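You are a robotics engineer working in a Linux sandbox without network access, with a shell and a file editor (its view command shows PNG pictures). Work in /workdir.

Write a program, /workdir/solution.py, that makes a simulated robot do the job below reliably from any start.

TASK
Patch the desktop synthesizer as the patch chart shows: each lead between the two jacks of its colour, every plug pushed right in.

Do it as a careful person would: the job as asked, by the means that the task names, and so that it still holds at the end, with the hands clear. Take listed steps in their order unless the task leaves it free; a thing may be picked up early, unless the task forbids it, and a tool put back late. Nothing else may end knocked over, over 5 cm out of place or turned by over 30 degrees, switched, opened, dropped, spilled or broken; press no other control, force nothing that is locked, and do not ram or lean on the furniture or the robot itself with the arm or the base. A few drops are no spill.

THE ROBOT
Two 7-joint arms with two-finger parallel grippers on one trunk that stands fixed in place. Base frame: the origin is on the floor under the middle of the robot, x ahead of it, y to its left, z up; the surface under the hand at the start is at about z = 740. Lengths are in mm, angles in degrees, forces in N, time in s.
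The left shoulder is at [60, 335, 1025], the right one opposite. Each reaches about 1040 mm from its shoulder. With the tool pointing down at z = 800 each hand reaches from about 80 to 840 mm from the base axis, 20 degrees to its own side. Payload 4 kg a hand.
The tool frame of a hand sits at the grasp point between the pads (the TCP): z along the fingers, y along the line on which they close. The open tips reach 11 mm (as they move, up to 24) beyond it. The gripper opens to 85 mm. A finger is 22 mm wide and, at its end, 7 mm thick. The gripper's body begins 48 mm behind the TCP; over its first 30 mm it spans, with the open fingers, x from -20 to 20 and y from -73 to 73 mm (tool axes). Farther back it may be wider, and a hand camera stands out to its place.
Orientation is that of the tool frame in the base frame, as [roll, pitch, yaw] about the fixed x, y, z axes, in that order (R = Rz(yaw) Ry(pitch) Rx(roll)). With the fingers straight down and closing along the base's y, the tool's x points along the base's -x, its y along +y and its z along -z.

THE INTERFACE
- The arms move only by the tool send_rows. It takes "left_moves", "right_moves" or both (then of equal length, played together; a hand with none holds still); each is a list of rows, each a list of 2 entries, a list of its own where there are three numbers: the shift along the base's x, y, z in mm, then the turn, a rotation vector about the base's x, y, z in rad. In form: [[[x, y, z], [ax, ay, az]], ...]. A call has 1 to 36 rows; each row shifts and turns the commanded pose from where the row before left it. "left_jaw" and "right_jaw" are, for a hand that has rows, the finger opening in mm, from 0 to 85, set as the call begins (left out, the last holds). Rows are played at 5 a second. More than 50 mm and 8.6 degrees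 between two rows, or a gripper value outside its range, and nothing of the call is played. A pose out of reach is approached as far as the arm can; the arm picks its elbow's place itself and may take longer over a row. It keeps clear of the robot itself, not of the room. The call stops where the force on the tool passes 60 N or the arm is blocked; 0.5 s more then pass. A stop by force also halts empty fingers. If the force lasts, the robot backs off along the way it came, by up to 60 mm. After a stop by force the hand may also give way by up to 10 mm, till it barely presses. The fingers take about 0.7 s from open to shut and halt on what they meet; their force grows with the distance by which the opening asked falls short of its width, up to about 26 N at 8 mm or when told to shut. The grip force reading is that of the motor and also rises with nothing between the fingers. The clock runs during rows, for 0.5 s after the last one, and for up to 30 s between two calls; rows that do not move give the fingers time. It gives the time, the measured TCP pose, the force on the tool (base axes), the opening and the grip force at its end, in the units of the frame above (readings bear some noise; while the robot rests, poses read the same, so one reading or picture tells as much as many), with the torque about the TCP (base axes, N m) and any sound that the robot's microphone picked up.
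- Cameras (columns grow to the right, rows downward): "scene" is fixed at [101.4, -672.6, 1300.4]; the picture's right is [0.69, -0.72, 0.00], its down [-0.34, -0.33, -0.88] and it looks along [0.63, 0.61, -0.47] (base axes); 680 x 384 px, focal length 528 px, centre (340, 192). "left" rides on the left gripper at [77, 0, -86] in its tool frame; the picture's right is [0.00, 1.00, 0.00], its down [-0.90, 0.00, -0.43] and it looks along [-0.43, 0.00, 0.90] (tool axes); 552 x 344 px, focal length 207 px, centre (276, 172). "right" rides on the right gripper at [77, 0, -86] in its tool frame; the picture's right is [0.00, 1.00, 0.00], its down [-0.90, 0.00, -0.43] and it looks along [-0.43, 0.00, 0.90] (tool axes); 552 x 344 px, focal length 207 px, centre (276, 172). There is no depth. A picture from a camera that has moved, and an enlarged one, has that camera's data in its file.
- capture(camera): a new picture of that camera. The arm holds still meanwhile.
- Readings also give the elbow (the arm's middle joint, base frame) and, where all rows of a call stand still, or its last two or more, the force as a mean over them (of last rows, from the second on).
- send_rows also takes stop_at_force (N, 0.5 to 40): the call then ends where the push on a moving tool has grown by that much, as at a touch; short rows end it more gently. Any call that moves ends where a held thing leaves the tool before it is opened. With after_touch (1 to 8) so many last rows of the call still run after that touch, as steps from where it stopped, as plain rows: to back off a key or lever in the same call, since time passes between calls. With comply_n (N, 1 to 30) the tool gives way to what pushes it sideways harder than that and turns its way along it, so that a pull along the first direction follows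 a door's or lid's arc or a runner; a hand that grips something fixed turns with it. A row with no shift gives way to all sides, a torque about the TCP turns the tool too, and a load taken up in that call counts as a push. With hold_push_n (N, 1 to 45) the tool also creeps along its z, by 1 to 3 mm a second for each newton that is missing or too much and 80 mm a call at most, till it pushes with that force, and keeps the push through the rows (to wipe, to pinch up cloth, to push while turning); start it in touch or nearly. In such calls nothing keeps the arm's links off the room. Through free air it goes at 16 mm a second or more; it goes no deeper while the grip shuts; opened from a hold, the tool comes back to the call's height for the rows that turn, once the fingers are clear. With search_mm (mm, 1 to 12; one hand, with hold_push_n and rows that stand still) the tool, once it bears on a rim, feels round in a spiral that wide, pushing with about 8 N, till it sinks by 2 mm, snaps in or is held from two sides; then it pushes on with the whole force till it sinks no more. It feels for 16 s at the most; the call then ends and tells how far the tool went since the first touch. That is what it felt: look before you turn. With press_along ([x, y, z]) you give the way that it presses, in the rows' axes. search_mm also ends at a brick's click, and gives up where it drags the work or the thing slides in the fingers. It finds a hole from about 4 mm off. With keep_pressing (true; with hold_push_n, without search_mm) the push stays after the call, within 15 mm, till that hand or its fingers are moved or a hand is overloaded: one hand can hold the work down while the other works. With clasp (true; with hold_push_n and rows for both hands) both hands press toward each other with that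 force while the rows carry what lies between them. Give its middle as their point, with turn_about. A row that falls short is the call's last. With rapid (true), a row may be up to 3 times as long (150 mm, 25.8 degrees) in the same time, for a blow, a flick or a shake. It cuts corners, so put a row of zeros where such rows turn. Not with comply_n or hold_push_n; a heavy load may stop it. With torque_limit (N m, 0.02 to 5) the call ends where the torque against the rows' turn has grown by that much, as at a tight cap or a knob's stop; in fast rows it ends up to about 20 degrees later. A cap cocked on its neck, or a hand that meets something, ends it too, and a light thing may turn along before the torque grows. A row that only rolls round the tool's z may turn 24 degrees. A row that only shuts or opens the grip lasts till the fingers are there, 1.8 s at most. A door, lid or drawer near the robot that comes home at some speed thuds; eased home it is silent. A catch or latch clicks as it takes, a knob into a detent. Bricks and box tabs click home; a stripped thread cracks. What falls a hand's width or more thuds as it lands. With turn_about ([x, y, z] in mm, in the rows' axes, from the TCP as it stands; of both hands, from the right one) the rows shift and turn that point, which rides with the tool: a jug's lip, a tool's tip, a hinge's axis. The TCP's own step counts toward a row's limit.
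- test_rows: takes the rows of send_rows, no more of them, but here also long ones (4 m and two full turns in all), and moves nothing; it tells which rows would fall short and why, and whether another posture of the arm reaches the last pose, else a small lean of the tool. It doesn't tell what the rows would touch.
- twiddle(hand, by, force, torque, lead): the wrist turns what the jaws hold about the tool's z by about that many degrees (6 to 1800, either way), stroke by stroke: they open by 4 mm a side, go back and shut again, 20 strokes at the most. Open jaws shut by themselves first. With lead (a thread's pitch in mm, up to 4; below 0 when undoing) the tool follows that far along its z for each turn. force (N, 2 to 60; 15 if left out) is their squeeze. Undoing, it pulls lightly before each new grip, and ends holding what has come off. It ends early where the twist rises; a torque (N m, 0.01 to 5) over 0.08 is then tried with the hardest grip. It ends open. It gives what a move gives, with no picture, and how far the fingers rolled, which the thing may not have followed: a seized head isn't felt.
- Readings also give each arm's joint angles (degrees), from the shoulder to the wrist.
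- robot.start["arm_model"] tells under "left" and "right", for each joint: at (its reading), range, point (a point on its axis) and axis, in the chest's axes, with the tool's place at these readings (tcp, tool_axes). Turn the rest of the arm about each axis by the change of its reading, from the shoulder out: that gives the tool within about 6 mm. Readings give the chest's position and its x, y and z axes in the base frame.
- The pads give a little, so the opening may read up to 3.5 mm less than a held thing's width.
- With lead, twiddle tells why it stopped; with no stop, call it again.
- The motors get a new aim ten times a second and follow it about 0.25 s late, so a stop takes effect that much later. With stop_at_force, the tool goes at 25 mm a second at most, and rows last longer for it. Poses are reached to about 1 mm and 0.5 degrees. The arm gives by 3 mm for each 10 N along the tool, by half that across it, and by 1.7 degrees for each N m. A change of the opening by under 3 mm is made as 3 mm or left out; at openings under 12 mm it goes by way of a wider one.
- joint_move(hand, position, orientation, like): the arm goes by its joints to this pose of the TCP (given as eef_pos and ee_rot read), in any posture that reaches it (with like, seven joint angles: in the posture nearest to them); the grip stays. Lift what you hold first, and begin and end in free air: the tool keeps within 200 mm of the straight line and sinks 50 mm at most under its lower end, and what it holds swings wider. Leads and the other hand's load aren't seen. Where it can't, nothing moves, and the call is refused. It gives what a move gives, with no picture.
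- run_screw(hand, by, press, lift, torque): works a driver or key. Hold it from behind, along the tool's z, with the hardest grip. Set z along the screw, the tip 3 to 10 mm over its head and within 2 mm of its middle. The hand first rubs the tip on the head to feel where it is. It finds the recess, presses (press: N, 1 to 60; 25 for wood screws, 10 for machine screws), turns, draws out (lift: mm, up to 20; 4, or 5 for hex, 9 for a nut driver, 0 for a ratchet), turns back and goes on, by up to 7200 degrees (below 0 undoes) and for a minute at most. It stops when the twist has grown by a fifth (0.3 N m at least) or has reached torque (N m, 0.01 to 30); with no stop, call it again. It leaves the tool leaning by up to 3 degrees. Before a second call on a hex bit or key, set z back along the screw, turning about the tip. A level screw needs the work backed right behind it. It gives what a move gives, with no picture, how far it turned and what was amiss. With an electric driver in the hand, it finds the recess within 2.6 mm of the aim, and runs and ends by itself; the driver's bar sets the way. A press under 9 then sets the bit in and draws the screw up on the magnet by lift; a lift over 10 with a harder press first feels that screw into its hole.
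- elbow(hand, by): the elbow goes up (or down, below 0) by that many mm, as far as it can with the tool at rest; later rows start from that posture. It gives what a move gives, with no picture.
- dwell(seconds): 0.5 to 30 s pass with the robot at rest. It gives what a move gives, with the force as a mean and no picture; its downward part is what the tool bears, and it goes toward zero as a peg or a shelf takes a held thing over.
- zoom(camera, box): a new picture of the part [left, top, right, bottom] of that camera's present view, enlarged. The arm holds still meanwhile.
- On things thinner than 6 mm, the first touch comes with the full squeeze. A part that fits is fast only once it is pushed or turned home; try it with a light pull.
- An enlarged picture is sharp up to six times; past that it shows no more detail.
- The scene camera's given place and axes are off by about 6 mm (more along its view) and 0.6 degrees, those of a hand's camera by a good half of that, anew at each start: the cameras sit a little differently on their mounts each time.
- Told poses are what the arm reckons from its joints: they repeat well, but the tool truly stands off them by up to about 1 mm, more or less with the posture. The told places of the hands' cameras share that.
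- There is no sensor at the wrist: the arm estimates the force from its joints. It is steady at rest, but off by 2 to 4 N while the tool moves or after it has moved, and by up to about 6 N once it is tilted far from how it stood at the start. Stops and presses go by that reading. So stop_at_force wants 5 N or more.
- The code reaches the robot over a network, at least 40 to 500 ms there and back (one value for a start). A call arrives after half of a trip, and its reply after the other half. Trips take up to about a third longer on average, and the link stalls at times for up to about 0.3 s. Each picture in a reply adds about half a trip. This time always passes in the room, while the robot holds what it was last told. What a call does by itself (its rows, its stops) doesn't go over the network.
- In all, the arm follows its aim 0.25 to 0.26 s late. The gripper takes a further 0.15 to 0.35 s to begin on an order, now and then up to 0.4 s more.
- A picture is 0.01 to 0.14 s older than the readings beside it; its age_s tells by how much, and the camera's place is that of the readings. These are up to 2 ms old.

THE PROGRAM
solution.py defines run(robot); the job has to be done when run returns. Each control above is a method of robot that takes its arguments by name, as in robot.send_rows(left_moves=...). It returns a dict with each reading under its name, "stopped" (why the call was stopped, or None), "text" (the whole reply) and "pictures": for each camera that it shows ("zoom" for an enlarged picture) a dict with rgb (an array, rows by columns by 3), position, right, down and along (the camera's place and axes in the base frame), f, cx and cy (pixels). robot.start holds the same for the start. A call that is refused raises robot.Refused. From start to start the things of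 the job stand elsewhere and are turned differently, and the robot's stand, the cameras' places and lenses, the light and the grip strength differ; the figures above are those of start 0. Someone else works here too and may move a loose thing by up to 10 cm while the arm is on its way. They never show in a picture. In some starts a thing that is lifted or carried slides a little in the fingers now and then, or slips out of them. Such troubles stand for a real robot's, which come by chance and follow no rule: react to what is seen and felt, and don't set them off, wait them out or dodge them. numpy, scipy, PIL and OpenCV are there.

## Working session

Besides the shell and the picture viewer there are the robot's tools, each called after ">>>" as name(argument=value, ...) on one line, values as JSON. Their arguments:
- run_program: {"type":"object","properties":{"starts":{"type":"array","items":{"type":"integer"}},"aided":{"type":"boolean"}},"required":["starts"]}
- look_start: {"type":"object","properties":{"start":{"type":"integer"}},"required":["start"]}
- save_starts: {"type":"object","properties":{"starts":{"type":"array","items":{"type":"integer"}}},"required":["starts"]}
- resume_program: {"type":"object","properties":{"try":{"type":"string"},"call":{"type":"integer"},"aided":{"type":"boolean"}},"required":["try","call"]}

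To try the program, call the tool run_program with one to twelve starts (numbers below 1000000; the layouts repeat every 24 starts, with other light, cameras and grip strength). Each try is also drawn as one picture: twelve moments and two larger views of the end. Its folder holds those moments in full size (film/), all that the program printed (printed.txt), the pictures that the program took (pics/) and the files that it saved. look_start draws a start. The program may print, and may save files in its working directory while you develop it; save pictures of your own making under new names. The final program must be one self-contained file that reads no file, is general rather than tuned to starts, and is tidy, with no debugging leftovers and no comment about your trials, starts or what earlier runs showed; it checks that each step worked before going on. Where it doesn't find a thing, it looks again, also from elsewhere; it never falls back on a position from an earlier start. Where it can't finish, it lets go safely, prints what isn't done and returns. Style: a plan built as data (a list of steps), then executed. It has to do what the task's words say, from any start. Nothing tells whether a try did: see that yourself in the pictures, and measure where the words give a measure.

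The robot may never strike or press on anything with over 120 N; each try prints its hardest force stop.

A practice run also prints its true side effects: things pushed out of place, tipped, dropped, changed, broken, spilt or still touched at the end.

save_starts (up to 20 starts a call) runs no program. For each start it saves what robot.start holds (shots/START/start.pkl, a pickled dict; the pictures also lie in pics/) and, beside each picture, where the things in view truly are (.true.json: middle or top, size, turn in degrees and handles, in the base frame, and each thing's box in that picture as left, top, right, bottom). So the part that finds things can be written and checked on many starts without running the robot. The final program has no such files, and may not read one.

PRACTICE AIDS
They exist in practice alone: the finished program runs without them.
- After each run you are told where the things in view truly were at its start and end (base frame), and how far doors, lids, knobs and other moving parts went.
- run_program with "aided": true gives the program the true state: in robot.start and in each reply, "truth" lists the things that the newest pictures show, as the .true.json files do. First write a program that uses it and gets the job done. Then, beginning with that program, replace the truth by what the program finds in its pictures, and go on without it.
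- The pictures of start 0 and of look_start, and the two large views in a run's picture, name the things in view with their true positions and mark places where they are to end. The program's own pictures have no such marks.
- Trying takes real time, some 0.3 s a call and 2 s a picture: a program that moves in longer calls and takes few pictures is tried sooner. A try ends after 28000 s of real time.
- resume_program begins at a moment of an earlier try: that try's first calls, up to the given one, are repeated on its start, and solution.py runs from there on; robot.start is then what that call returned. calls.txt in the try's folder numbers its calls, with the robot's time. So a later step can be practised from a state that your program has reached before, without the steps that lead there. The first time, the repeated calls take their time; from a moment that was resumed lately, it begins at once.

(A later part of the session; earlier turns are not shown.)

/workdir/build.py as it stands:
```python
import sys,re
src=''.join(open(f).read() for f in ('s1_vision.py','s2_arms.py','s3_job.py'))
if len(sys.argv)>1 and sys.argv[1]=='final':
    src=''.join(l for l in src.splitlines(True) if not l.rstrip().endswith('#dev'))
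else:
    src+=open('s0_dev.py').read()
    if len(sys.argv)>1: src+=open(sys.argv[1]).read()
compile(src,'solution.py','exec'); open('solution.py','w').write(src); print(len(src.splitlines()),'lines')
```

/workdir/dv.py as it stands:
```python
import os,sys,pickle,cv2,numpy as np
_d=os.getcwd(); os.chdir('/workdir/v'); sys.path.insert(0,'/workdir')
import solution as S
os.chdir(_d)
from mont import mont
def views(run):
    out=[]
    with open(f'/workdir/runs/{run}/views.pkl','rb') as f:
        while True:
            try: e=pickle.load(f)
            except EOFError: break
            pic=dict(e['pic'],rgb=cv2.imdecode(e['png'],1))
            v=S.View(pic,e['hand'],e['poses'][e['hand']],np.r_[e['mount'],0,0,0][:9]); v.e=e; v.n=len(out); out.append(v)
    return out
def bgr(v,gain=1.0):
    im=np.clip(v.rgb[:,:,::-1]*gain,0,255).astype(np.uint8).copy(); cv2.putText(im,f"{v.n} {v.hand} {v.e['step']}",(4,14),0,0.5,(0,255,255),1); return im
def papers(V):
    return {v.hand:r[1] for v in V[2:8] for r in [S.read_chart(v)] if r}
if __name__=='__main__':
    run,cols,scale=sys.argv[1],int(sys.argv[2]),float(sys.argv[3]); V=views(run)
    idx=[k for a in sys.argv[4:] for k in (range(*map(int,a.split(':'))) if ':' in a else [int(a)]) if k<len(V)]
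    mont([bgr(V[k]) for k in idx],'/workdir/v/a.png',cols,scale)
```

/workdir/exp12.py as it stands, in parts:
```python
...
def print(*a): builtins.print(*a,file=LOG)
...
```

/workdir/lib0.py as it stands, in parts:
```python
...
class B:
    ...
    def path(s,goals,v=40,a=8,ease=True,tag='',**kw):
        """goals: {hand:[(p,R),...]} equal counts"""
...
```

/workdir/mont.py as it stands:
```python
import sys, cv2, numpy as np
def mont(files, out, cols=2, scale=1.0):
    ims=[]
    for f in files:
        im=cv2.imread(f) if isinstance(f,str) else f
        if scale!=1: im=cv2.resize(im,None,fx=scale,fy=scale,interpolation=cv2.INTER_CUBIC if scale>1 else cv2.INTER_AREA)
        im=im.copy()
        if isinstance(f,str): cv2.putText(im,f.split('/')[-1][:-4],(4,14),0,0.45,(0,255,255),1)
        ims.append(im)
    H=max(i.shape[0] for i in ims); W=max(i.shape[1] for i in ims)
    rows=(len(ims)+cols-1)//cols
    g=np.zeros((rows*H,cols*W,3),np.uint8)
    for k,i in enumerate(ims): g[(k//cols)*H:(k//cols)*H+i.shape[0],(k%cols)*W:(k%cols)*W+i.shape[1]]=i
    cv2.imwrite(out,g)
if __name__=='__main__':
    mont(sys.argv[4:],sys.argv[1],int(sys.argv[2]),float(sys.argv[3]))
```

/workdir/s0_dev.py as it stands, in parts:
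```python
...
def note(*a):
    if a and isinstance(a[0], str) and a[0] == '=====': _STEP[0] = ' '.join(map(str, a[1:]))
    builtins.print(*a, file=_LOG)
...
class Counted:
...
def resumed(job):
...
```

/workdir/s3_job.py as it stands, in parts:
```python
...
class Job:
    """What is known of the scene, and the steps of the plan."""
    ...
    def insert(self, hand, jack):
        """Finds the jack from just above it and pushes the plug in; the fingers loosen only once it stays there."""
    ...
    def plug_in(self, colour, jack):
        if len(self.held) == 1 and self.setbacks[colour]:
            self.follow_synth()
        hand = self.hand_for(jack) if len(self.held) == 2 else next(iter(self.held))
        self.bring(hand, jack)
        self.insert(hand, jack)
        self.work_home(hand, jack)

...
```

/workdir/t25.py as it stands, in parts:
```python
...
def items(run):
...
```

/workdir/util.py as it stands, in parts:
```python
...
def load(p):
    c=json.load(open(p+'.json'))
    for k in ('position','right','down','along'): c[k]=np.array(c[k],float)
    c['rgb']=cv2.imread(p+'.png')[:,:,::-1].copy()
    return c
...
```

```bash
cd /workdir && python3 - <<'EOF'
import sys; sys.path.insert(0,'/workdir')
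from dv import *
for run in ('029_start102','029_start98'):
    V=views(run); print(run)
    prev={}
    for v in V[:66]:
        cur={}
        for t in v.e['truth'] or []:
            c=t['name'].split()[0]
            if c in ('green','blue','orange','pink'): cur.setdefault(c+t['name'].split()[-1][0],[]).append(tuple(int(x) for x in t['centre']))
        ch={c:sorted(p) for c,p in cur.items() if any(min([np.abs(np.subtract(q,o)).max() for o in prev.get(c,[])] or [99])>2 for q in p)}
        for c,p in cur.items(): prev.setdefault(c,[]).extend(p)
        if v.n>14: print(v.n,v.hand[0],v.e['step'],list(cur),ch) if cur else None
EOF
grep -n "^=====" -A3 runs/029_start102/log.txt | grep -A3 "white" | cut -c1-150 | head -40
```

```text
029_start102
15 l catch yellow ['bluel', 'bluep', 'greenl', 'greenp', 'orangel', 'orangep'] {}
16 r catch yellow ['bluel', 'bluep', 'greenl', 'greenp', 'orangel', 'orangep'] {}
17 l catch yellow ['bluel', 'bluep', 'greenl', 'greenp', 'orangel', 'orangep'] {}
18 r catch yellow ['bluel', 'bluep', 'greenl', 'greenp', 'orangel', 'orangep'] {}
19 l make_ready yellow ['bluel', 'bluep', 'greenl', 'greenp', 'orangel', 'orangep'] {}
20 r make_ready yellow ['bluel', 'bluep', 'greenl', 'greenp', 'orangel', 'orangep'] {}
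21 l plug_in yellow 1 ['bluel', 'bluep', 'greenl', 'greenp', 'orangel', 'orangep'] {}
22 l plug_in yellow 1 ['bluel', 'bluep', 'greenl', 'greenp', 'orangel', 'orangep'] {}
23 r plug_in yellow 12 ['bluel', 'bluep', 'greenl', 'greenp', 'orangel', 'orangep'] {}
24 r plug_in yellow 12 ['bluel', 'bluep', 'greenl', 'greenp', 'orangel', 'orangep'] {}
25 r plug_in yellow 12 ['bluel', 'bluep', 'greenl', 'greenp', 'orangel', 'orangep'] {}
26 r plug_in yellow 12 ['bluel', 'bluep', 'greenl', 'greenp', 'orangel', 'orangep'] {}
27 r pick purple ['bluel', 'bluep', 'greenl', 'greenp', 'orangel', 'orangep'] {}
28 l catch purple ['bluel', 'bluep', 'greenl', 'greenp', 'orangel', 'orangep'] {}
29 r catch purple ['bluel', 'bluep', 'greenl', 'greenp', 'orangel', 'orangep'] {}
30 l catch purple ['bluel', 'bluep', 'greenl', 'greenp', 'orangel', 'orangep'] {}
31 r catch purple ['bluel', 'bluep', 'greenl', 'greenp', 'orangel', 'orangep'] {}
32 l make_ready purple ['bluel', 'bluep', 'greenl', 'greenp', 'orangel', 'orangep'] {}
33 r make_ready purple ['bluel', 'bluep', 'greenl', 'greenp', 'orangel', 'orangep'] {}
34 l plug_in purple 5 ['bluel', 'bluep', 'greenl', 'greenp', 'orangel', 'orangep'] {}
35 l plug_in purple 5 ['bluel', 'bluep', 'greenl', 'greenp', 'orangel', 'orangep'] {}
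36 r plug_in purple 19 ['bluel', 'bluep', 'greenl', 'greenp', 'orangel', 'orangep'] {}
37 r plug_in purple 19 ['bluel', 'bluep', 'greenl', 'greenp', 'orangel', 'orangep'] {}
38 r pick red ['bluel', 'bluep', 'greenl', 'greenp', 'orangel', 'orangep'] {}
39 l catch red ['bluel', 'bluep', 'greenl', 'greenp', 'orangel', 'orangep'] {}
40 r catch red ['bluel', 'bluep', 'greenl', 'greenp', 'orangel', 'orangep'] {}
41 l catch red ['bluel', 'bluep', 'greenl', 'greenp', 'orangel', 'orangep'] {}
42 r catch red ['bluel', 'bluep', 'greenl', 'greenp', 'orangel', 'orangep'] {}
43 l make_ready red ['bluel', 'bluep', 'greenl', 'greenp', 'orangel', 'orangep'] {}
44 r make_ready red ['bluel', 'bluep', 'greenl', 'greenp', 'orangel', 'orangep'] {}
45 l plug_in red 2 ['bluel', 'bluep', 'greenl', 'greenp', 'orangel', 'orangep'] {}
46 l plug_in red 2 ['bluel', 'bluep', 'greenl', 'greenp', 'orangel', 'orangep'] {}
47 r plug_in red 16 ['bluel', 'bluep', 'greenl', 'greenp', 'orangel', 'orangep'] {}
48 r plug_in red 16 ['bluel', 'bluep', 'greenl', 'greenp', 'orangel', 'orangep'] {}
49 r pick white ['bluel', 'bluep', 'greenl', 'greenp', 'orangel', 'orangep'] {}
50 l catch white ['bluel', 'bluep', 'greenl', 'greenp', 'orangel', 'orangep'] {}
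51 r catch white ['bluel', 'bluep', 'greenl', 'greenp', 'orangel', 'orangep'] {}
52 l catch white ['bluel', 'bluep', 'greenl', 'greenp', 'orangel', 'orangep'] {}
53 r catch white ['bluel', 'bluep', 'greenl', 'greenp', 'orangel', 'orangep'] {}
54 l make_ready white ['bluel', 'bluep', 'greenl', 'greenp', 'orangel', 'orangep'] {}
55 r make_ready white ['bluel', 'bluep', 'greenl', 'greenp', 'orangel', 'orangep'] {}
56 r plug_in white 3 ['bluel', 'bluep', 'greenl', 'greenp', 'orangel', 'orangep'] {}
57 r plug_in white 3 ['bluel', 'bluep', 'greenl', 'greenp', 'orangel', 'orangep'] {}
58 l plug_in white 10 ['bluel', 'bluep', 'greenl', 'greenp', 'orangel', 'orangep'] {}
59 l plug_in white 10 ['bluel', 'bluep', 'greenl', 'greenp', 'orangel', 'orangep'] {'bluel': [(737, 424, 756)], 'bluep': [(694, 320, 760), (761, 312, 762)], 'greenl': [(569, 424, 756)], 'greenp': [(494, 328, 747), (600, 312, 761)], 'orangel': [(828, 428, 758)], 'orangep': [(772, 305, 761), (957, 374, 748)]}
60 l pick orange ['bluel', 'bluep', 'greenl', 'greenp', 'orangel', 'orangep'] {'bluel': [(725, 531, 749)], 'bluep': [(540, 559, 746), (866, 437, 747)], 'greenl': [(469, 234, 2)], 'greenp': [(368, 321, 6), (476, 335, 6)], 'orangel': [(836, 528, 751)], 'orangep': [(906, 652, 746), (936, 431, 749)]}
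61 l pick blue ['bluel', 'bluep', 'greenl', 'greenp', 'orangel', 'orangep'] {'bluel': [(730, 524, 751)], 'bluep': [(551, 596, 746), (878, 419, 747)], 'orangel': [(800, 477, 754)], 'orangep': [(874, 612, 746), (880, 348, 748)]}
62 l pick pink ['bluel', 'bluep', 'greenl', 'greenp', 'orangel', 'orangep'] {'bluel': [(734, 521, 752)], 'bluep': [(556, 598, 746), (888, 416, 747)], 'greenl': [(501, 131, 2)], 'greenp': [(324, 75, 7), (672, 208, 6)], 'orangel': [(808, 465, 755)], 'orangep': [(880, 324, 749), (882, 607, 746)]}
63 l pick green ['bluel', 'bluep', 'greenl', 'greenp', 'orangel', 'orangep'] {'bluel': [(729, 535, 752)], 'bluep': [(568, 640, 747), (908, 460, 747)], 'greenl': [(456, 487, 5)], 'greenp': [(272, 485, 6), (624, 412, 6)], 'orangel': [(804, 468, 756)], 'orangep': [(864, 314, 750), (877, 621, 747)]}
64 l pick green ['bluel', 'bluep', 'greenl', 'greenp', 'orangel', 'orangep'] {'bluel': [(729, 537, 757)], 'bluep': [(566, 635, 748), (902, 450, 748)], 'greenl': [(462, 614, 2)], 'greenp': [(347, 761, 6), (615, 506, 6)], 'orangel': [(802, 456, 757)], 'orangep': [(863, 300, 756), (870, 609, 747)]}
65 r pick green ['bluel', 'bluep', 'greenl', 'greenp', 'orangel', 'orangep'] {'bluel': [(736, 548, 748)], 'bluep': [(576, 638, 746), (922, 518, 746)], 'orangel': [(801, 459, 756)], 'orangep': [(864, 307, 749), (867, 610, 747)]}
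029_start98
15 l catch yellow ['bluel', 'bluep', 'greenl', 'greenp', 'orangel', 'orangep'] {}
16 r catch yellow ['bluel', 'bluep', 'greenl', 'greenp', 'orangel', 'orangep'] {}
17 l catch yellow ['bluel', 'bluep', 'greenl', 'greenp', 'orangel', 'orangep'] {}
18 r catch yellow ['bluel', 'bluep', 'greenl', 'greenp', 'orangel', 'orangep'] {}
19 l make_ready yellow ['bluel', 'bluep', 'greenl', 'greenp', 'orangel', 'orangep'] {}
20 r make_ready yellow ['bluel', 'bluep', 'greenl', 'greenp', 'orangel', 'orangep'] {}
21 l plug_in yellow 1 ['bluel', 'bluep', 'greenl', 'greenp', 'orangel', 'orangep'] {}
22 l plug_in yellow 1 ['bluel', 'bluep', 'greenl', 'greenp', 'orangel', 'orangep'] {}
23 r plug_in yellow 12 ['bluel', 'bluep', 'greenl', 'greenp', 'orangel', 'orangep'] {}
24 r plug_in yellow 12 ['bluel', 'bluep', 'greenl', 'greenp', 'orangel', 'orangep'] {}
25 r plug_in yellow 12 ['bluel', 'bluep', 'greenl', 'greenp', 'orangel', 'orangep'] {}
26 r plug_in yellow 12 ['bluel', 'bluep', 'greenl', 'greenp', 'orangel', 'orangep'] {}
27 r pick purple ['bluel', 'bluep', 'greenl', 'greenp', 'orangel', 'orangep'] {}
28 l catch purple ['bluel', 'bluep', 'greenl', 'greenp', 'orangel', 'orangep'] {}
29 r catch purple ['bluel', 'bluep', 'greenl', 'greenp', 'orangel', 'orangep'] {}
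30 l catch purple ['bluel', 'bluep', 'greenl', 'greenp', 'orangel', 'orangep'] {}
31 r catch purple ['bluel', 'bluep', 'greenl', 'greenp', 'orangel', 'orangep'] {}
32 l make_ready purple ['bluel', 'bluep', 'greenl', 'greenp', 'orangel', 'orangep'] {}
33 r make_ready purple ['bluel', 'bluep', 'greenl', 'greenp', 'orangel', 'orangep'] {}
34 l plug_in purple 5 ['bluel', 'bluep', 'greenl', 'greenp', 'orangel', 'orangep'] {}
35 l plug_in purple 5 ['bluel', 'bluep', 'greenl', 'greenp', 'orangel', 'orangep'] {}
36 r plug_in purple 19 ['bluel', 'bluep', 'greenl', 'greenp', 'orangel', 'orangep'] {}
37 r plug_in purple 19 ['bluel', 'bluep', 'greenl', 'greenp', 'orangel', 'orangep'] {}
38 r pick red ['bluel', 'bluep', 'greenl', 'greenp', 'orangel', 'orangep'] {}
39 l catch red ['bluel', 'bluep', 'greenl', 'greenp', 'orangel', 'orangep'] {}
40 r catch red ['bluel', 'bluep', 'greenl', 'greenp', 'orangel', 'orangep'] {}
41 l catch red ['bluel', 'bluep', 'greenl', 'greenp', 'orangel', 'orangep'] {}
42 r catch red ['bluel', 'bluep', 'greenl', 'greenp', 'orangel', 'orangep'] {}
43 l make_ready red ['bluel', 'bluep', 'greenl', 'greenp', 'orangel', 'orangep'] {}
44 r make_ready red ['bluel', 'bluep', 'greenl', 'greenp', 'orangel', 'orangep'] {}
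45 l plug_in red 2 ['bluel', 'bluep', 'greenl', 'greenp', 'orangel', 'orangep'] {}
46 l plug_in red 2 ['bluel', 'bluep', 'greenl', 'greenp', 'orangel', 'orangep'] {}
47 r plug_in red 16 ['bluel', 'bluep', 'greenl', 'greenp', 'orangel', 'orangep'] {}
48 r plug_in red 16 ['bluel', 'bluep', 'greenl', 'greenp', 'orangel', 'orangep'] {}
49 r pick white ['bluel', 'bluep', 'greenl', 'greenp', 'orangel', 'orangep'] {}
50 l catch white ['bluel', 'bluep', 'greenl', 'greenp', 'orangel', 'orangep'] {}
51 r catch white ['bluel', 'bluep', 'greenl', 'greenp', 'orangel', 'orangep'] {}
52 l catch white ['bluel', 'bluep', 'greenl', 'greenp', 'orangel', 'orangep'] {}
53 r catch white ['bluel', 'bluep', 'greenl', 'greenp', 'orangel', 'orangep'] {}
54 l make_ready white ['bluel', 'bluep', 'greenl', 'greenp', 'orangel', 'orangep'] {}
55 r make_ready white ['bluel', 'bluep', 'greenl', 'greenp', 'orangel', 'orangep'] {}
56 r plug_in white 3 ['bluel', 'bluep', 'greenl', 'greenp', 'orangel', 'orangep'] {}
57 r plug_in white 3 ['bluel', 'bluep', 'greenl', 'greenp', 'orangel', 'orangep'] {}
58 l plug_in white 10 ['bluel', 'bluep', 'greenl', 'greenp', 'orangel', 'orangep'] {}
59 l plug_in white 10 ['bluel', 'bluep', 'greenl', 'greenp', 'orangel', 'orangep'] {}
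60 l pick orange ['bluel', 'bluep', 'greenl', 'greenp', 'orangel', 'orangep'] {}
61 l catch orange ['bluel', 'bluep', 'greenl', 'greenp', 'orangel', 'orangep'] {'bluel': [(762, 572, 756)], 'bluep': [(713, 404, 760), (889, 693, 748)], 'greenl': [(422, 454, 2)], 'greenp': [(380, 327, 6), (519, 382, 6)], 'orangel': [(549, 243, 1119)], 'orangep': [(517, 231, 1203), (569, 244, 928)]}
62 r catch orange ['bluel', 'bluep', 'greenl', 'greenp', 'orangel', 'orangep'] {'bluel': [(759, 575, 759)], 'bluep': [(698, 410, 761), (889, 693, 750)]}
63 l catch orange ['bluel', 'bluep', 'greenl', 'greenp', 'orangel', 'orangep'] {'bluel': [(732, 572, 754)], 'bluep': [(603, 446, 760), (892, 655, 746)]}
64 r catch orange ['bluel', 'bluep', 'greenl', 'greenp', 'orangel', 'orangep'] {'bluel': [(731, 572, 757)], 'bluep': [(596, 450, 760), (896, 644, 747)]}
65 l make_ready orange ['bluel', 'bluep', 'greenl', 'greenp', 'orangel', 'orangep'] {'bluel': [(699, 570, 752)], 'bluep': [(517, 517, 748), (892, 577, 746)], 'orangel': [(679, 141, 1022)], 'orangep': [(635, 55, 998), (644, 207, 1002)]}
249:===== pick white
250-call 148
251-   t 259.8 r [566.1, -227.4, 822.9] [-180.0, -55.1, 91.7] F [-0.1, -1.1, 2.3] w 30.1 q [-47, 77, -64, 86, 10, 52, 95]
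252-  pic 49 right real 519
--
257:===== catch white
258-call 154
259-   t 274.6 l [501.5, 58.2, 1054.1] [179.9, 34.9, 128.1] F [2.0, -1.5, 0.4] w 45.6 q [-34, 37, -89, 103, 47, 45, 164]
260-  pic 50 left real 549
--
268:===== make_ready white
269-call 163
270-   t 286.4 l [627.1, 154.4, 1025.6] [-179.9, 25.0, 154.7] F [0.9, -0.9, 0.9] w 10.9 q [-22, 39, -68, 84, 47, 57, 155]
271-   t 286.4 r [626.5, -4.4, 1025.0] [-179.5, 25.1, -155.0] F [0.3, 1.0, 1.5] w 11.5 q [0, 47, -68, 72, 60, 68, 139]
--
276:===== plug_in white 3
277-call 166
278-   t 289.9 r [618.3, 121.1, 854.4] [179.9, 35.0, -159.9] F [0.9, -0.5, 2.2] w 11.5 q [20, 59, -50, 81, 87, 50, 99]
279-   t 289.9 l [672.7, 300.8, 972.5] [179.8, 35.0, 160.0] F [2.1, -1.1, 0.5] w 10.9 q [-42, 43, -65, 96, 55, 35, 158]
--
296:===== plug_in white 10
297-call 178
298-   t 312.7 l [673.4, 236.6, 859.8] [-179.7, 34.9, 160.3] F [1.4, -1.3, 0.4] w 10.9 q [-21, 44, -39, 104, 76, 15, 128]
299-  pic 58 left real 621
```

```bash
cd /workdir && sed -n 276,316p runs/029_start102/log.txt | cut -c1-175; python3 - <<'EOF'
import sys; sys.path.insert(0,'/workdir')
from dv import *
V=views('029_start102')
for k in (20,44,54,55,56,57,58,59):
    print(k,[(t['name'][:2],*[float(x) for x in t['centre']],t.get('turn')) for t in V[k].e['truth'] if 'plug' in t['name'] and t['name'][0] in 'gbo'])
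print(V[58].e['truth'][1])
EOF
```

```text
===== plug_in white 3
call 166
   t 289.9 r [618.3, 121.1, 854.4] [179.9, 35.0, -159.9] F [0.9, -0.5, 2.2] w 11.5 q [20, 59, -50, 81, 87, 50, 99]
   t 289.9 l [672.7, 300.8, 972.5] [179.8, 35.0, 160.0] F [2.1, -1.1, 0.5] w 10.9 q [-42, 43, -65, 96, 55, 35, 158]
  pic 56 right real 574
   t 293.4 r [619.3, 121.0, 833.6] [179.8, 35.5, -160.0] F [0.7, 1.2, 9.3] w 11.5 q [20, 60, -48, 82, 90, 48, 96]
SAY  whr 11
   t 295.2 r [618.8, 121.0, 827.3] [179.6, 36.6, -160.1] F [1.7, 1.3, 19.7] w 11.5 q [21, 60, -47, 83, 93, 46, 92]
   !! None ['heard: snap']
SAY pS20
   t 296.4 r [619.3, 121.1, 827.7] [179.8, 35.5, -160.0] F [0.2, 1.4, 8.9] w 11.5 q [21, 60, -47, 82, 90, 47, 95]
   t 297.9 r [619.3, 121.0, 827.5] [179.8, 35.5, -160.0] F [0.1, 0.7, 2.0] w 17.3 q [21, 60, -47, 82, 90, 47, 95]
  pic 57 right real 596
SAY h-0.1
   t 299.4 r [619.3, 121.0, 827.6] [179.8, 35.5, -160.0] F [0.2, 0.9, 2.1] w 20.3 q [21, 60, -47, 82, 90, 47, 95]
   t 305.0 r [580.5, 106.0, 942.8] [-179.9, 35.1, -159.8] F [1.4, 0.0, 0.7] w 20.3 q [18, 48, -55, 84, 78, 54, 103]
SAY CAUGHT 142
   t 306.0 r [593.2, 111.8, 933.9] [179.8, 35.5, -160.1] F [0.1, -0.6, 1.3] w 20.3 q [18, 50, -54, 83, 79, 54, 104]
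   t 307.4 r [582.2, 105.8, 948.1] [179.8, 35.5, -160.1] F [1.7, 1.6, 1.3] w 20.3 q [18, 48, -54, 84, 78, 54, 104]
   t 310.0 r [538.8, -224.9, 1020.7] [180.0, 25.0, -179.9] F [0.8, 0.7, 1.1] w 20.3 q [-35, 28, -74, 103, 50, 56, 123]
===== plug_in white 10
call 178
   t 312.7 l [673.4, 236.6, 859.8] [-179.7, 34.9, 160.3] F [1.4, -1.3, 0.4] w 10.9 q [-21, 44, -39, 104, 76, 15, 128]
  pic 58 left real 621
   t 316.4 l [674.4, 235.7, 839.5] [179.7, 35.5, 159.8] F [0.6, -1.0, 1.8] w 10.9 q [-15, 44, -29, 105, 88, 9, 114]
   !! stopped in row 14 (left hand): the force on the tool changed by as much as was asked; the commanded pose now lies on the row's line, as far along as the tool got ["stopp
SAY  whl 10
   t 318.1 l [673.4, 235.8, 834.4] [179.7, 36.3, 159.8] F [4.2, -2.2, 15.1] w 10.9 q [-16, 45, -31, 106, 102, 10, 101]
   !! None ['heard: snap']
SAY pS15
   t 319.3 l [674.1, 235.6, 834.4] [179.9, 35.3, 159.9] F [4.5, -2.1, -1.8] w 10.9 q [-15, 44, -30, 105, 90, 9, 112]
   t 320.7 l [674.2, 235.6, 834.4] [179.9, 35.2, 159.9] F [1.7, -1.6, 1.3] w 16.8 q [-16, 44, -30, 105, 89, 10, 113]
  pic 59 left real 657
SAY h-0.3
   t 322.1 l [674.2, 235.6, 834.4] [179.9, 35.2, 159.9] F [1.8, -1.7, 1.2] w 19.5 q [-16, 44, -30, 105, 89, 10, 113]
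   t 327.8 l [635.0, 249.6, 955.3] [179.9, 35.2, 159.9] F [1.2, -1.5, 1.0] w 19.5 q [-36, 37, -59, 105, 60, 28, 144]
   !! None ['heard: thud, thud']
SAY THUD
   t 329.6 l [541.0, 314.0, 1020.6] [179.8, 25.1, 179.9] F [1.1, -0.8, 0.1] w 19.5 q [-50, 23, -70, 106, 39, 47, 143]
===== pick orange
call 188
20 [('bl', 713.0, 313.0, 760.0, None), ('bl', 751.0, 314.0, 760.0, None), ('gr', 561.0, 312.0, 760.0, None), ('gr', 599.0, 312.0, 760.0, None), ('or', 789.0, 314.0, 760.0, None), ('or', 827.0, 314.0, 760.0, None)]
44 [('bl', 713.0, 313.0, 760.0, None), ('bl', 751.0, 314.0, 760.0, None), ('gr', 562.0, 312.0, 760.0, None), ('gr', 599.0, 312.0, 760.0, None), ('or', 789.0, 314.0, 760.0, None), ('or', 827.0, 314.0, 760.0, None)]
54 [('bl', 713.0, 313.0, 760.0, None), ('bl', 751.0, 314.0, 760.0, None), ('gr', 562.0, 312.0, 760.0, None), ('gr', 599.0, 312.0, 760.0, None), ('or', 789.0, 314.0, 760.0, None), ('or', 827.0, 314.0, 760.0, None)]
55 [('bl', 713.0, 313.0, 760.0, None), ('bl', 751.0, 314.0, 760.0, None), ('gr', 562.0, 312.0, 760.0, None), ('gr', 599.0, 312.0, 760.0, None), ('or', 789.0, 314.0, 760.0, None), ('or', 827.0, 314.0, 760.0, None)]
56 [('bl', 713.0, 313.0, 760.0, None), ('bl', 751.0, 314.0, 760.0, None), ('gr', 562.0, 312.0, 760.0, None), ('gr', 599.0, 312.0, 760.0, None), ('or', 789.0, 314.0, 760.0, None), ('or', 827.0, 314.0, 760.0, None)]
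57 [('bl', 713.0, 313.0, 760.0, None), ('bl', 751.0, 314.0, 760.0, None), ('gr', 562.0, 312.0, 760.0, None), ('gr', 599.0, 312.0, 760.0, None), ('or', 789.0, 314.0, 760.0, None), ('or', 827.0, 314.0, 760.0, None)]
58 [('bl', 713.0, 313.0, 760.0, None), ('bl', 751.0, 314.0, 760.0, None), ('gr', 562.0, 312.0, 760.0, None), ('gr', 599.0, 312.0, 760.0, None), ('or', 789.0, 314.0, 760.0, None), ('or', 827.0, 314.0, 760.0, None)]
59 [('bl', 694.0, 320.0, 760.0, None), ('bl', 761.0, 312.0, 762.0, None), ('gr', 494.0, 328.0, 747.0, None), ('gr', 600.0, 312.0, 761.0, None), ('or', 772.0, 305.0, 761.0, None), ('or', 957.0, 374.0, 748.0, None)]
{'name': 'red patch plug', 'centre': [685.0, 23.0, 809.0], 'size': [12.0, 12.0, 48.0], 'yaw': 17.0, 'tilt': 1, 'foot_top_z': [785.0, 833.0]}
```

```bash
cd /workdir && cat > e7.py <<'EOF'

def run(robot):
    first = None
    for k in range(21):
        r = robot.capture(camera='scene')
        now = {}
        for t in r['truth']:
            if 'plug' in t['name']: now.setdefault(t['name'][:3], []).append([int(c) for c in t['centre'][:2]])
        note(k * 30, round(time.time() - _T0), {c: sorted(p) for c, p in sorted(now.items())})
        r = robot.dwell(seconds=30)
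        if 'heard' in r['text']: note('HEARD', k * 30)
EOF
python3 build.py e7.py
```

```text
1263 lines
```

>>> run_program(starts=[102,98,96,100,107,108,109,110], aided=true)

```text
start 102: the program ran to its end; ended at 645 s after 42 calls; force stops 0; side effects: none; picture: runs/030_start102/film.png
truly, at the start (base frame, mm): red synth lead middle [661.0, -271.0, 756.0]; red patch plug middle [641.0, -163.0, 760.0], turned -178.0 degrees; red patch plug middle [679.0, -163.0, 760.0], turned 0.0 degrees; blue synth lead middle [731.0, 422.0, 756.0]; blue patch plug middle [713.0, 313.0, 760.0], turned 178.0 degrees; blue patch plug middle [751.0, 314.0, 760.0], turned 2.0 degrees; yellow synth lead middle [813.0, -270.0, 756.0]; yellow patch plug middle [793.0, -162.0, 760.0], turned -178.0 degrees; yellow patch plug middle [831.0, -162.0, 760.0], turned 0.0 degrees; green synth lead middle [579.0, 421.0, 756.0]; green patch plug middle [561.0, 312.0, 760.0], turned 178.0 degrees; green patch plug middle [599.0, 312.0, 760.0], turned 3.0 degrees; orange synth lead middle [807.0, 422.0, 756.0]; orange patch plug middle [789.0, 314.0, 760.0], turned 179.0 degrees; orange patch plug middle [827.0, 314.0, 760.0], turned 3.0 degrees; purple synth lead middle [737.0, -271.0, 756.0]
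truly, at the end (base frame, mm): red synth lead middle [661.0, -271.0, 756.0]; red patch plug middle [641.0, -163.0, 760.0], turned -178.0 degrees; red patch plug middle [679.0, -163.0, 760.0], turned 0.0 degrees; blue synth lead middle [731.0, 422.0, 756.0]; blue patch plug middle [713.0, 313.0, 760.0], turned 178.0 degrees; blue patch plug middle [751.0, 314.0, 760.0], turned 2.0 degrees; yellow synth lead middle [813.0, -270.0, 756.0]; yellow patch plug middle [793.0, -162.0, 760.0], turned -178.0 degrees; yellow patch plug middle [831.0, -162.0, 760.0], turned 0.0 degrees; green synth lead middle [579.0, 421.0, 756.0]; green patch plug middle [561.0, 312.0, 760.0], turned 178.0 degrees; green patch plug middle [599.0, 312.0, 760.0], turned 3.0 degrees; orange synth lead middle [807.0, 422.0, 756.0]; orange patch plug middle [789.0, 314.0, 760.0], turned 179.0 degrees; orange patch plug middle [827.0, 314.0, 760.0], turned 3.0 degrees; purple synth lead middle [737.0, -271.0, 756.0]

start 98: the program ran to its end; ended at 648 s after 42 calls; force stops 0; side effects: none; picture: runs/030_start98/film.png
truly, at the start (base frame, mm): red synth lead middle [651.0, -215.0, 756.0]; red patch plug middle [635.0, -106.0, 760.0], turned 180.0 degrees; red patch plug middle [673.0, -107.0, 760.0], turned -2.0 degrees; blue synth lead middle [748.0, 475.0, 756.0]; blue patch plug middle [726.0, 368.0, 760.0], turned 176.0 degrees; blue patch plug middle [764.0, 367.0, 760.0], turned 0.0 degrees; yellow synth lead middle [803.0, -219.0, 756.0]; yellow patch plug middle [787.0, -110.0, 760.0], turned 180.0 degrees; green synth lead middle [596.0, 480.0, 756.0]; green patch plug middle [574.0, 372.0, 760.0], turned 176.0 degrees; green patch plug middle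 [612.0, 371.0, 760.0], turned 1.0 degrees; orange synth lead middle [824.0, 473.0, 756.0]; orange patch plug middle [802.0, 365.0, 760.0], turned 177.0 degrees; orange patch plug middle [840.0, 364.0, 760.0], turned 0.0 degrees; purple synth lead middle [727.0, -217.0, 756.0]; purple patch plug middle [711.0, -108.0, 760.0], turned 180.0 degrees
truly, at the end (base frame, mm): red synth lead middle [651.0, -215.0, 756.0]; red patch plug middle [635.0, -106.0, 760.0], turned 180.0 degrees; red patch plug middle [673.0, -107.0, 760.0], turned -2.0 degrees; blue synth lead middle [748.0, 475.0, 756.0]; blue patch plug middle [726.0, 368.0, 760.0], turned 176.0 degrees; blue patch plug middle [764.0, 367.0, 760.0], turned 0.0 degrees; yellow synth lead middle [803.0, -219.0, 756.0]; yellow patch plug middle [787.0, -110.0, 760.0], turned 180.0 degrees; green synth lead middle [596.0, 480.0, 756.0]; green patch plug middle [574.0, 372.0, 760.0], turned 176.0 degrees; green patch plug middle [612.0, 371.0, 760.0], turned 1.0 degrees; orange synth lead middle [824.0, 473.0, 756.0]; orange patch plug middle [802.0, 365.0, 760.0], turned 177.0 degrees; orange patch plug middle [840.0, 364.0, 760.0], turned 0.0 degrees; purple synth lead middle [727.0, -217.0, 756.0]; purple patch plug middle [711.0, -108.0, 760.0], turned 180.0 degrees

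start 96: the program ran to its end; ended at 644 s after 42 calls; force stops 0; side effects: none; picture: runs/030_start96/film.png
truly, at the start (base frame, mm): red synth lead middle [660.0, -328.0, 756.0]; red patch plug middle [640.0, -220.0, 760.0], turned -178.0 degrees; red patch plug middle [678.0, -220.0, 760.0], turned 0.0 degrees; blue synth lead middle [730.0, 365.0, 756.0]; blue patch plug middle [712.0, 256.0, 760.0], turned 178.0 degrees; blue patch plug middle [750.0, 257.0, 760.0], turned 2.0 degrees; yellow synth lead middle [812.0, -327.0, 756.0]; yellow patch plug middle [792.0, -219.0, 760.0], turned -178.0 degrees; yellow patch plug middle [830.0, -219.0, 760.0], turned 0.0 degrees; green synth lead middle [578.0, 363.0, 756.0]; green patch plug middle [560.0, 255.0, 760.0], turned 178.0 degrees; green patch plug middle [598.0, 255.0, 760.0], turned 3.0 degrees; orange synth lead middle [806.0, 365.0, 756.0]; orange patch plug middle [788.0, 257.0, 760.0], turned 179.0 degrees; orange patch plug middle [826.0, 257.0, 760.0], turned 3.0 degrees; purple synth lead middle [736.0, -328.0, 756.0]
truly, at the end (base frame, mm): red synth lead middle [660.0, -328.0, 756.0]; red patch plug middle [640.0, -220.0, 760.0], turned -178.0 degrees; red patch plug middle [678.0, -220.0, 760.0], turned 0.0 degrees; blue synth lead middle [730.0, 365.0, 756.0]; blue patch plug middle [712.0, 256.0, 760.0], turned 178.0 degrees; blue patch plug middle [750.0, 257.0, 760.0], turned 2.0 degrees; yellow synth lead middle [812.0, -327.0, 756.0]; yellow patch plug middle [792.0, -219.0, 760.0], turned -178.0 degrees; yellow patch plug middle [830.0, -219.0, 760.0], turned 0.0 degrees; green synth lead middle [578.0, 363.0, 756.0]; green patch plug middle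 [560.0, 255.0, 760.0], turned 178.0 degrees; green patch plug middle [598.0, 255.0, 760.0], turned 3.0 degrees; orange synth lead middle [806.0, 365.0, 756.0]; orange patch plug middle [788.0, 257.0, 760.0], turned 179.0 degrees; orange patch plug middle [826.0, 257.0, 760.0], turned 3.0 degrees; purple synth lead middle [736.0, -328.0, 756.0]

start 100: the program ran to its end; ended at 655 s after 42 calls; force stops 0; side effects: none; picture: runs/030_start100/film.png
truly, at the start (base frame, mm): red synth lead middle [654.0, -218.0, 756.0]; red patch plug middle [636.0, -109.0, 760.0], turned -179.0 degrees; red patch plug middle [674.0, -110.0, 760.0], turned -1.0 degrees; blue synth lead middle [737.0, 474.0, 756.0]; blue patch plug middle [717.0, 366.0, 760.0], turned 177.0 degrees; blue patch plug middle [755.0, 366.0, 760.0], turned 1.0 degrees; yellow synth lead middle [806.0, -219.0, 756.0]; yellow patch plug middle [788.0, -111.0, 760.0], turned -179.0 degrees; yellow patch plug middle [826.0, -111.0, 760.0], turned -1.0 degrees; green synth lead middle [585.0, 476.0, 756.0]; green patch plug middle [565.0, 368.0, 760.0], turned 177.0 degrees; green patch plug middle [603.0, 367.0, 760.0], turned 2.0 degrees; orange synth lead middle [813.0, 473.0, 756.0]; orange patch plug middle [793.0, 365.0, 760.0], turned 178.0 degrees; orange patch plug middle [831.0, 365.0, 760.0], turned 1.0 degrees; purple synth lead middle [730.0, -218.0, 756.0]
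truly, at the end (base frame, mm): red synth lead middle [654.0, -218.0, 756.0]; red patch plug middle [636.0, -109.0, 760.0], turned -179.0 degrees; red patch plug middle [674.0, -110.0, 760.0], turned -1.0 degrees; blue synth lead middle [737.0, 474.0, 756.0]; blue patch plug middle [717.0, 366.0, 760.0], turned 177.0 degrees; blue patch plug middle [755.0, 366.0, 760.0], turned 1.0 degrees; yellow synth lead middle [806.0, -219.0, 756.0]; yellow patch plug middle [788.0, -111.0, 760.0], turned -179.0 degrees; yellow patch plug middle [826.0, -111.0, 760.0], turned -1.0 degrees; green synth lead middle [585.0, 476.0, 756.0]; green patch plug middle [565.0, 368.0, 760.0], turned 177.0 degrees; green patch plug middle [603.0, 367.0, 760.0], turned 2.0 degrees; orange synth lead middle [813.0, 473.0, 756.0]; orange patch plug middle [793.0, 365.0, 760.0], turned 178.0 degrees; orange patch plug middle [831.0, 365.0, 760.0], turned 1.0 degrees; purple synth lead middle [730.0, -218.0, 756.0]

start 107: the program ran to its end; ended at 645 s after 42 calls; force stops 0; side effects: none; picture: runs/030_start107/film.png
truly, at the start (base frame, mm): red synth lead middle [661.0, -314.0, 756.0]; red patch plug middle [638.0, -206.0, 760.0], turned -176.0 degrees; red patch plug middle [675.0, -205.0, 760.0], turned 1.0 degrees; blue synth lead middle [711.0, 381.0, 756.0]; blue patch plug middle [696.0, 273.0, 760.0], turned 180.0 degrees; blue patch plug middle [734.0, 274.0, 760.0], turned 4.0 degrees; yellow synth lead middle [812.0, -308.0, 756.0]; yellow patch plug middle [789.0, -200.0, 760.0], turned -177.0 degrees; yellow patch plug middle [827.0, -199.0, 760.0], turned 1.0 degrees; green synth lead middle [559.0, 376.0, 756.0]; green patch plug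 middle [544.0, 267.0, 760.0], turned 180.0 degrees; green patch plug middle [582.0, 268.0, 760.0], turned 5.0 degrees; orange synth lead middle [787.0, 384.0, 756.0]; orange patch plug middle [772.0, 275.0, 760.0], turned -179.0 degrees; orange patch plug middle [810.0, 277.0, 760.0], turned 4.0 degrees; purple synth lead middle [737.0, -311.0, 756.0]
truly, at the end (base frame, mm): red synth lead middle [661.0, -314.0, 756.0]; red patch plug middle [638.0, -206.0, 760.0], turned -176.0 degrees; red patch plug middle [675.0, -205.0, 760.0], turned 1.0 degrees; blue synth lead middle [711.0, 381.0, 756.0]; blue patch plug middle [696.0, 273.0, 760.0], turned 180.0 degrees; blue patch plug middle [734.0, 274.0, 760.0], turned 4.0 degrees; yellow synth lead middle [812.0, -308.0, 756.0]; yellow patch plug middle [789.0, -200.0, 760.0], turned -177.0 degrees; yellow patch plug middle [827.0, -199.0, 760.0], turned 1.0 degrees; green synth lead middle [559.0, 376.0, 756.0]; green patch plug middle [544.0, 267.0, 760.0], turned 180.0 degrees; green patch plug middle [582.0, 268.0, 760.0], turned 5.0 degrees; orange synth lead middle [787.0, 384.0, 756.0]; orange patch plug middle [772.0, 275.0, 760.0], turned -179.0 degrees; orange patch plug middle [810.0, 277.0, 760.0], turned 4.0 degrees; purple synth lead middle [737.0, -311.0, 756.0]

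start 108: the program ran to its end; ended at 644 s after 42 calls; force stops 0; side effects: none; picture: runs/030_start108/film.png
truly, at the start (base frame, mm): red synth lead middle [649.0, -312.0, 756.0]; red patch plug middle [629.0, -204.0, 760.0], turned -178.0 degrees; red patch plug middle [667.0, -204.0, 760.0], turned 0.0 degrees; blue synth lead middle [721.0, 381.0, 756.0]; blue patch plug middle [703.0, 272.0, 760.0], turned 178.0 degrees; blue patch plug middle [741.0, 273.0, 760.0], turned 2.0 degrees; yellow synth lead middle [801.0, -311.0, 756.0]; yellow patch plug middle [781.0, -203.0, 760.0], turned -178.0 degrees; yellow patch plug middle [819.0, -203.0, 760.0], turned 0.0 degrees; green synth lead middle [569.0, 380.0, 756.0]; green patch plug middle [551.0, 272.0, 760.0], turned 178.0 degrees; green patch plug middle [589.0, 272.0, 760.0], turned 3.0 degrees; orange synth lead middle [797.0, 381.0, 756.0]; orange patch plug middle [779.0, 273.0, 760.0], turned 179.0 degrees; orange patch plug middle [817.0, 273.0, 760.0], turned 2.0 degrees; purple synth lead middle [725.0, -312.0, 756.0]
truly, at the end (base frame, mm): red synth lead middle [649.0, -312.0, 756.0]; red patch plug middle [629.0, -204.0, 760.0], turned -178.0 degrees; red patch plug middle [667.0, -204.0, 760.0], turned 0.0 degrees; blue synth lead middle [721.0, 381.0, 756.0]; blue patch plug middle [703.0, 272.0, 760.0], turned 178.0 degrees; blue patch plug middle [741.0, 273.0, 760.0], turned 2.0 degrees; yellow synth lead middle [801.0, -311.0, 756.0]; yellow patch plug middle [781.0, -203.0, 760.0], turned -178.0 degrees; yellow patch plug middle [819.0, -203.0, 760.0], turned 0.0 degrees; green synth lead middle [569.0, 380.0, 756.0]; green patch plug middle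 [551.0, 272.0, 760.0], turned 178.0 degrees; green patch plug middle [589.0, 272.0, 760.0], turned 3.0 degrees; orange synth lead middle [797.0, 381.0, 756.0]; orange patch plug middle [779.0, 273.0, 760.0], turned 179.0 degrees; orange patch plug middle [817.0, 273.0, 760.0], turned 2.0 degrees; purple synth lead middle [725.0, -312.0, 756.0]

start 109: the program ran to its end; ended at 655 s after 42 calls; force stops 0; side effects: none; picture: runs/030_start109/film.png
truly, at the start (base frame, mm): red synth lead middle [663.0, -334.0, 756.0]; red patch plug middle [642.0, -226.0, 760.0], turned -178.0 degrees; red patch plug middle [680.0, -226.0, 760.0], turned 0.0 degrees; blue synth lead middle [727.0, 360.0, 756.0]; blue patch plug middle [710.0, 251.0, 760.0], turned 179.0 degrees; blue patch plug middle [748.0, 252.0, 760.0], turned 2.0 degrees; yellow synth lead middle [815.0, -332.0, 756.0]; yellow patch plug middle [794.0, -224.0, 760.0], turned -178.0 degrees; yellow patch plug middle [832.0, -223.0, 760.0], turned 0.0 degrees; green synth lead middle [575.0, 357.0, 756.0]; green patch plug middle [558.0, 249.0, 760.0], turned 178.0 degrees; green patch plug middle [596.0, 249.0, 760.0], turned 3.0 degrees; orange synth lead middle [803.0, 361.0, 756.0]; orange patch plug middle [786.0, 252.0, 760.0], turned 179.0 degrees; orange patch plug middle [824.0, 253.0, 760.0], turned 3.0 degrees; purple synth lead middle [739.0, -333.0, 756.0]
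truly, at the end (base frame, mm): red synth lead middle [663.0, -334.0, 756.0]; red patch plug middle [642.0, -226.0, 760.0], turned -178.0 degrees; red patch plug middle [680.0, -226.0, 760.0], turned 0.0 degrees; blue synth lead middle [727.0, 360.0, 756.0]; blue patch plug middle [710.0, 251.0, 760.0], turned 179.0 degrees; blue patch plug middle [748.0, 252.0, 760.0], turned 2.0 degrees; yellow synth lead middle [815.0, -332.0, 756.0]; yellow patch plug middle [794.0, -224.0, 760.0], turned -178.0 degrees; yellow patch plug middle [832.0, -223.0, 760.0], turned 0.0 degrees; green synth lead middle [575.0, 357.0, 756.0]; green patch plug middle [558.0, 249.0, 760.0], turned 178.0 degrees; green patch plug middle [596.0, 249.0, 760.0], turned 3.0 degrees; orange synth lead middle [803.0, 361.0, 756.0]; orange patch plug middle [786.0, 252.0, 760.0], turned 179.0 degrees; orange patch plug middle [824.0, 253.0, 760.0], turned 3.0 degrees; purple synth lead middle [739.0, -333.0, 756.0]

start 110: the program ran to its end; ended at 645 s after 42 calls; force stops 0; side effects: none; picture: runs/030_start110/film.png
truly, at the start (base frame, mm): red synth lead middle [644.0, -331.0, 756.0]; red patch plug middle [624.0, -223.0, 760.0], turned -178.0 degrees; red patch plug middle [662.0, -223.0, 760.0], turned 0.0 degrees; blue synth lead middle [713.0, 362.0, 756.0]; blue patch plug middle [695.0, 254.0, 760.0], turned 178.0 degrees; blue patch plug middle [733.0, 254.0, 760.0], turned 2.0 degrees; yellow synth lead middle [796.0, -330.0, 756.0]; yellow patch plug middle [776.0, -222.0, 760.0], turned -178.0 degrees; yellow patch plug middle [814.0, -221.0, 760.0], turned 0.0 degrees; green synth lead middle [561.0, 361.0, 756.0]; green patch plug middle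 [543.0, 252.0, 760.0], turned 178.0 degrees; green patch plug middle [581.0, 252.0, 760.0], turned 3.0 degrees; orange synth lead middle [789.0, 363.0, 756.0]; orange patch plug middle [771.0, 254.0, 760.0], turned 179.0 degrees; orange patch plug middle [809.0, 255.0, 760.0], turned 3.0 degrees; purple synth lead middle [720.0, -331.0, 756.0]
truly, at the end (base frame, mm): red synth lead middle [644.0, -331.0, 756.0]; red patch plug middle [624.0, -223.0, 760.0], turned -178.0 degrees; red patch plug middle [662.0, -223.0, 760.0], turned 0.0 degrees; blue synth lead middle [713.0, 362.0, 756.0]; blue patch plug middle [695.0, 254.0, 760.0], turned 178.0 degrees; blue patch plug middle [733.0, 254.0, 760.0], turned 2.0 degrees; yellow synth lead middle [796.0, -330.0, 756.0]; yellow patch plug middle [776.0, -222.0, 760.0], turned -178.0 degrees; yellow patch plug middle [814.0, -221.0, 760.0], turned 0.0 degrees; green synth lead middle [561.0, 361.0, 756.0]; green patch plug middle [543.0, 252.0, 760.0], turned 178.0 degrees; green patch plug middle [581.0, 252.0, 760.0], turned 3.0 degrees; orange synth lead middle [789.0, 363.0, 756.0]; orange patch plug middle [771.0, 254.0, 760.0], turned 179.0 degrees; orange patch plug middle [809.0, 255.0, 760.0], turned 3.0 degrees; purple synth lead middle [720.0, -331.0, 756.0]
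```

```bash
cd /workdir; sed -n '1p;2p;10p;21p' runs/030_start102/log.txt | cut -c1-250; python3 - <<'EOF'
import sys,glob,os; sys.path.insert(0,'/workdir')
import pickle,numpy as np
# drift of the lying plugs in the full runs
for r in sorted(glob.glob('runs/029*')):
    first={}; out=[]
    with open(r+'/views.pkl','rb') as f:
        n=0; worst={}
        while True:
            try: e=pickle.load(f)
            except EOFError: break
            for t in e['truth'] or []:
                if 'plug' in t['name'] and t['centre'][2] in (760,761):
                    c=np.array(t['centre'][:2]); L=first.setdefault(t['name'][:2],[])
                    d=[np.abs(c-p).max() for p in L]
                    if not d or min(d)>25: L.append(c)
                    else:
                        k=(t['name'][:2],int(np.argmin(d)))
                        if min(d)>worst.get(k,(1,))[0]: worst[k]=(min(d),n,e['step'],tuple(c-L[k[1]]))
            n+=1
    print(r[9:],{k:(v[1],v[2],[int(x) for x in v[3]]) for k,v in worst.items()})
EOF
```

```text
0 1 {'blu': [[713, 313], [751, 314]], 'gre': [[561, 312], [599, 312]], 'ora': [[789, 314], [827, 314]], 'red': [[641, -163], [679, -163]], 'yel': [[793, -162], [831, -162]]}
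30 28 {'blu': [[713, 313], [751, 314]], 'gre': [[561, 312], [599, 312]], 'ora': [[789, 314], [827, 314]], 'red': [[641, -163], [679, -163]], 'yel': [[793, -162], [831, -162]]}
270 217 {'blu': [[713, 313], [751, 314]], 'gre': [[561, 312], [599, 312]], 'ora': [[789, 314], [827, 314]], 'red': [[641, -163], [679, -163]], 'yel': [[793, -162], [831, -162]]}
600 458 {'blu': [[713, 313], [751, 314]], 'gre': [[561, 312], [599, 312]], 'ora': [[789, 314], [827, 314]], 'red': [[641, -163], [679, -163]], 'yel': [[793, -162], [831, -162]]}
start100 {('gr', 1): (68, 'plug_in orange 4', [2, 0])}
start101 {}
start102 {('bl', 0): (59, 'plug_in white 10', [-19, 7]), ('or', 0): (59, 'plug_in white 10', [-17, -9]), ('or', 2): (67, 'pick green', [-12, 6])}
start103 {}
start105 {}
start106 {}
start96 {}
start97 {}
start98 {('bl', 2): (62, 'catch orange', [-15, 6]), ('bl', 3): (64, 'catch orange', [-7, 4])}
start99 {}
```

```bash
cd /workdir && cat > e8.py <<'EOF'

RESUME = ('029_start102', 178)
def run(robot):
    job = Job(Counted(robot)); resumed(job); job.lead = 'white'
    send = job.arms.send; count = [0]
    def watch():
        r = robot.capture(camera='scene'); cv2.imwrite(f'w{count[0]:02d}.png', r['pictures']['scene']['rgb'][:, :, ::-1]); count[0] += 1
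        note('WATCH', count[0] - 1, [(t['name'][:2], *t['centre']) for t in r['truth'] if 'plug' in t['name'] and t['centre'][1] > 280])
    def spy(*a, **k):
        send(*a, **k); watch()
    job.arms.send = spy
    watch()
    job.plug_in('white', 10)
EOF
python3 build.py e8.py; sed -n 176,182p runs/029_start102/calls.txt | cut -c1-200
```

```text
1265 lines
176 306.0 s send_rows
177 307.4 s send_rows
178 310.0 s send_rows
179 312.7 s send_rows
180 312.7 s zoom
181 316.4 s send_rows
182 318.1 s send_rows
```

>>> resume_program(try="029_start102", call=178, aided=true)

```text
start 102: the program ran to its end; ended at 333 s after 22 calls; force stops 0; side effects: none; picture: runs/031_start102/film.png
truly, at the start (base frame, mm): red synth lead middle [661.0, -271.0, 756.0]; red patch plug middle [641.0, -163.0, 760.0], turned -178.0 degrees; red patch plug middle [679.0, -163.0, 760.0], turned 0.0 degrees; blue synth lead middle [731.0, 422.0, 756.0]; blue patch plug middle [713.0, 313.0, 760.0], turned 178.0 degrees; blue patch plug middle [751.0, 314.0, 760.0], turned 2.0 degrees; yellow synth lead middle [813.0, -270.0, 756.0]; yellow patch plug middle [793.0, -162.0, 760.0], turned -178.0 degrees; yellow patch plug middle [831.0, -162.0, 760.0], turned 0.0 degrees; green synth lead middle [579.0, 421.0, 756.0]; green patch plug middle [561.0, 312.0, 760.0], turned 178.0 degrees; green patch plug middle [599.0, 312.0, 760.0], turned 3.0 degrees; orange synth lead middle [807.0, 422.0, 756.0]; orange patch plug middle [789.0, 314.0, 760.0], turned 179.0 degrees; orange patch plug middle [827.0, 314.0, 760.0], turned 3.0 degrees; purple synth lead middle [737.0, -271.0, 756.0]
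truly, at the end (base frame, mm): red synth lead middle [696.0, 86.0, 840.0]; red patch plug middle [685.0, 23.0, 809.0], turned 17.0 degrees; red patch plug middle [636.0, 162.0, 809.0], turned -176.0 degrees; blue synth lead middle [734.0, 449.0, 757.0]; blue patch plug middle [723.0, 324.0, 760.0], turned 26.0 degrees; blue patch plug middle [846.0, 393.0, 761.0], turned -149.0 degrees; yellow synth lead middle [701.0, 152.0, 829.0]; yellow patch plug middle [684.0, 163.0, 809.0], turned 29.0 degrees; yellow patch plug middle [635.0, 197.0, 809.0], turned -177.0 degrees; green synth lead middle [576.0, 420.0, 755.0]; green patch plug middle [472.0, 347.0, 728.0], turned 40.0 degrees; green patch plug middle [634.0, 303.0, 760.0], turned -172.0 degrees; orange synth lead middle [825.0, 485.0, 753.0]; orange patch plug middle [881.0, 330.0, 748.0], turned 173.0 degrees; orange patch plug middle [893.0, 631.0, 746.0], turned 151.0 degrees; purple synth lead middle [695.0, -18.0, 829.0]
```

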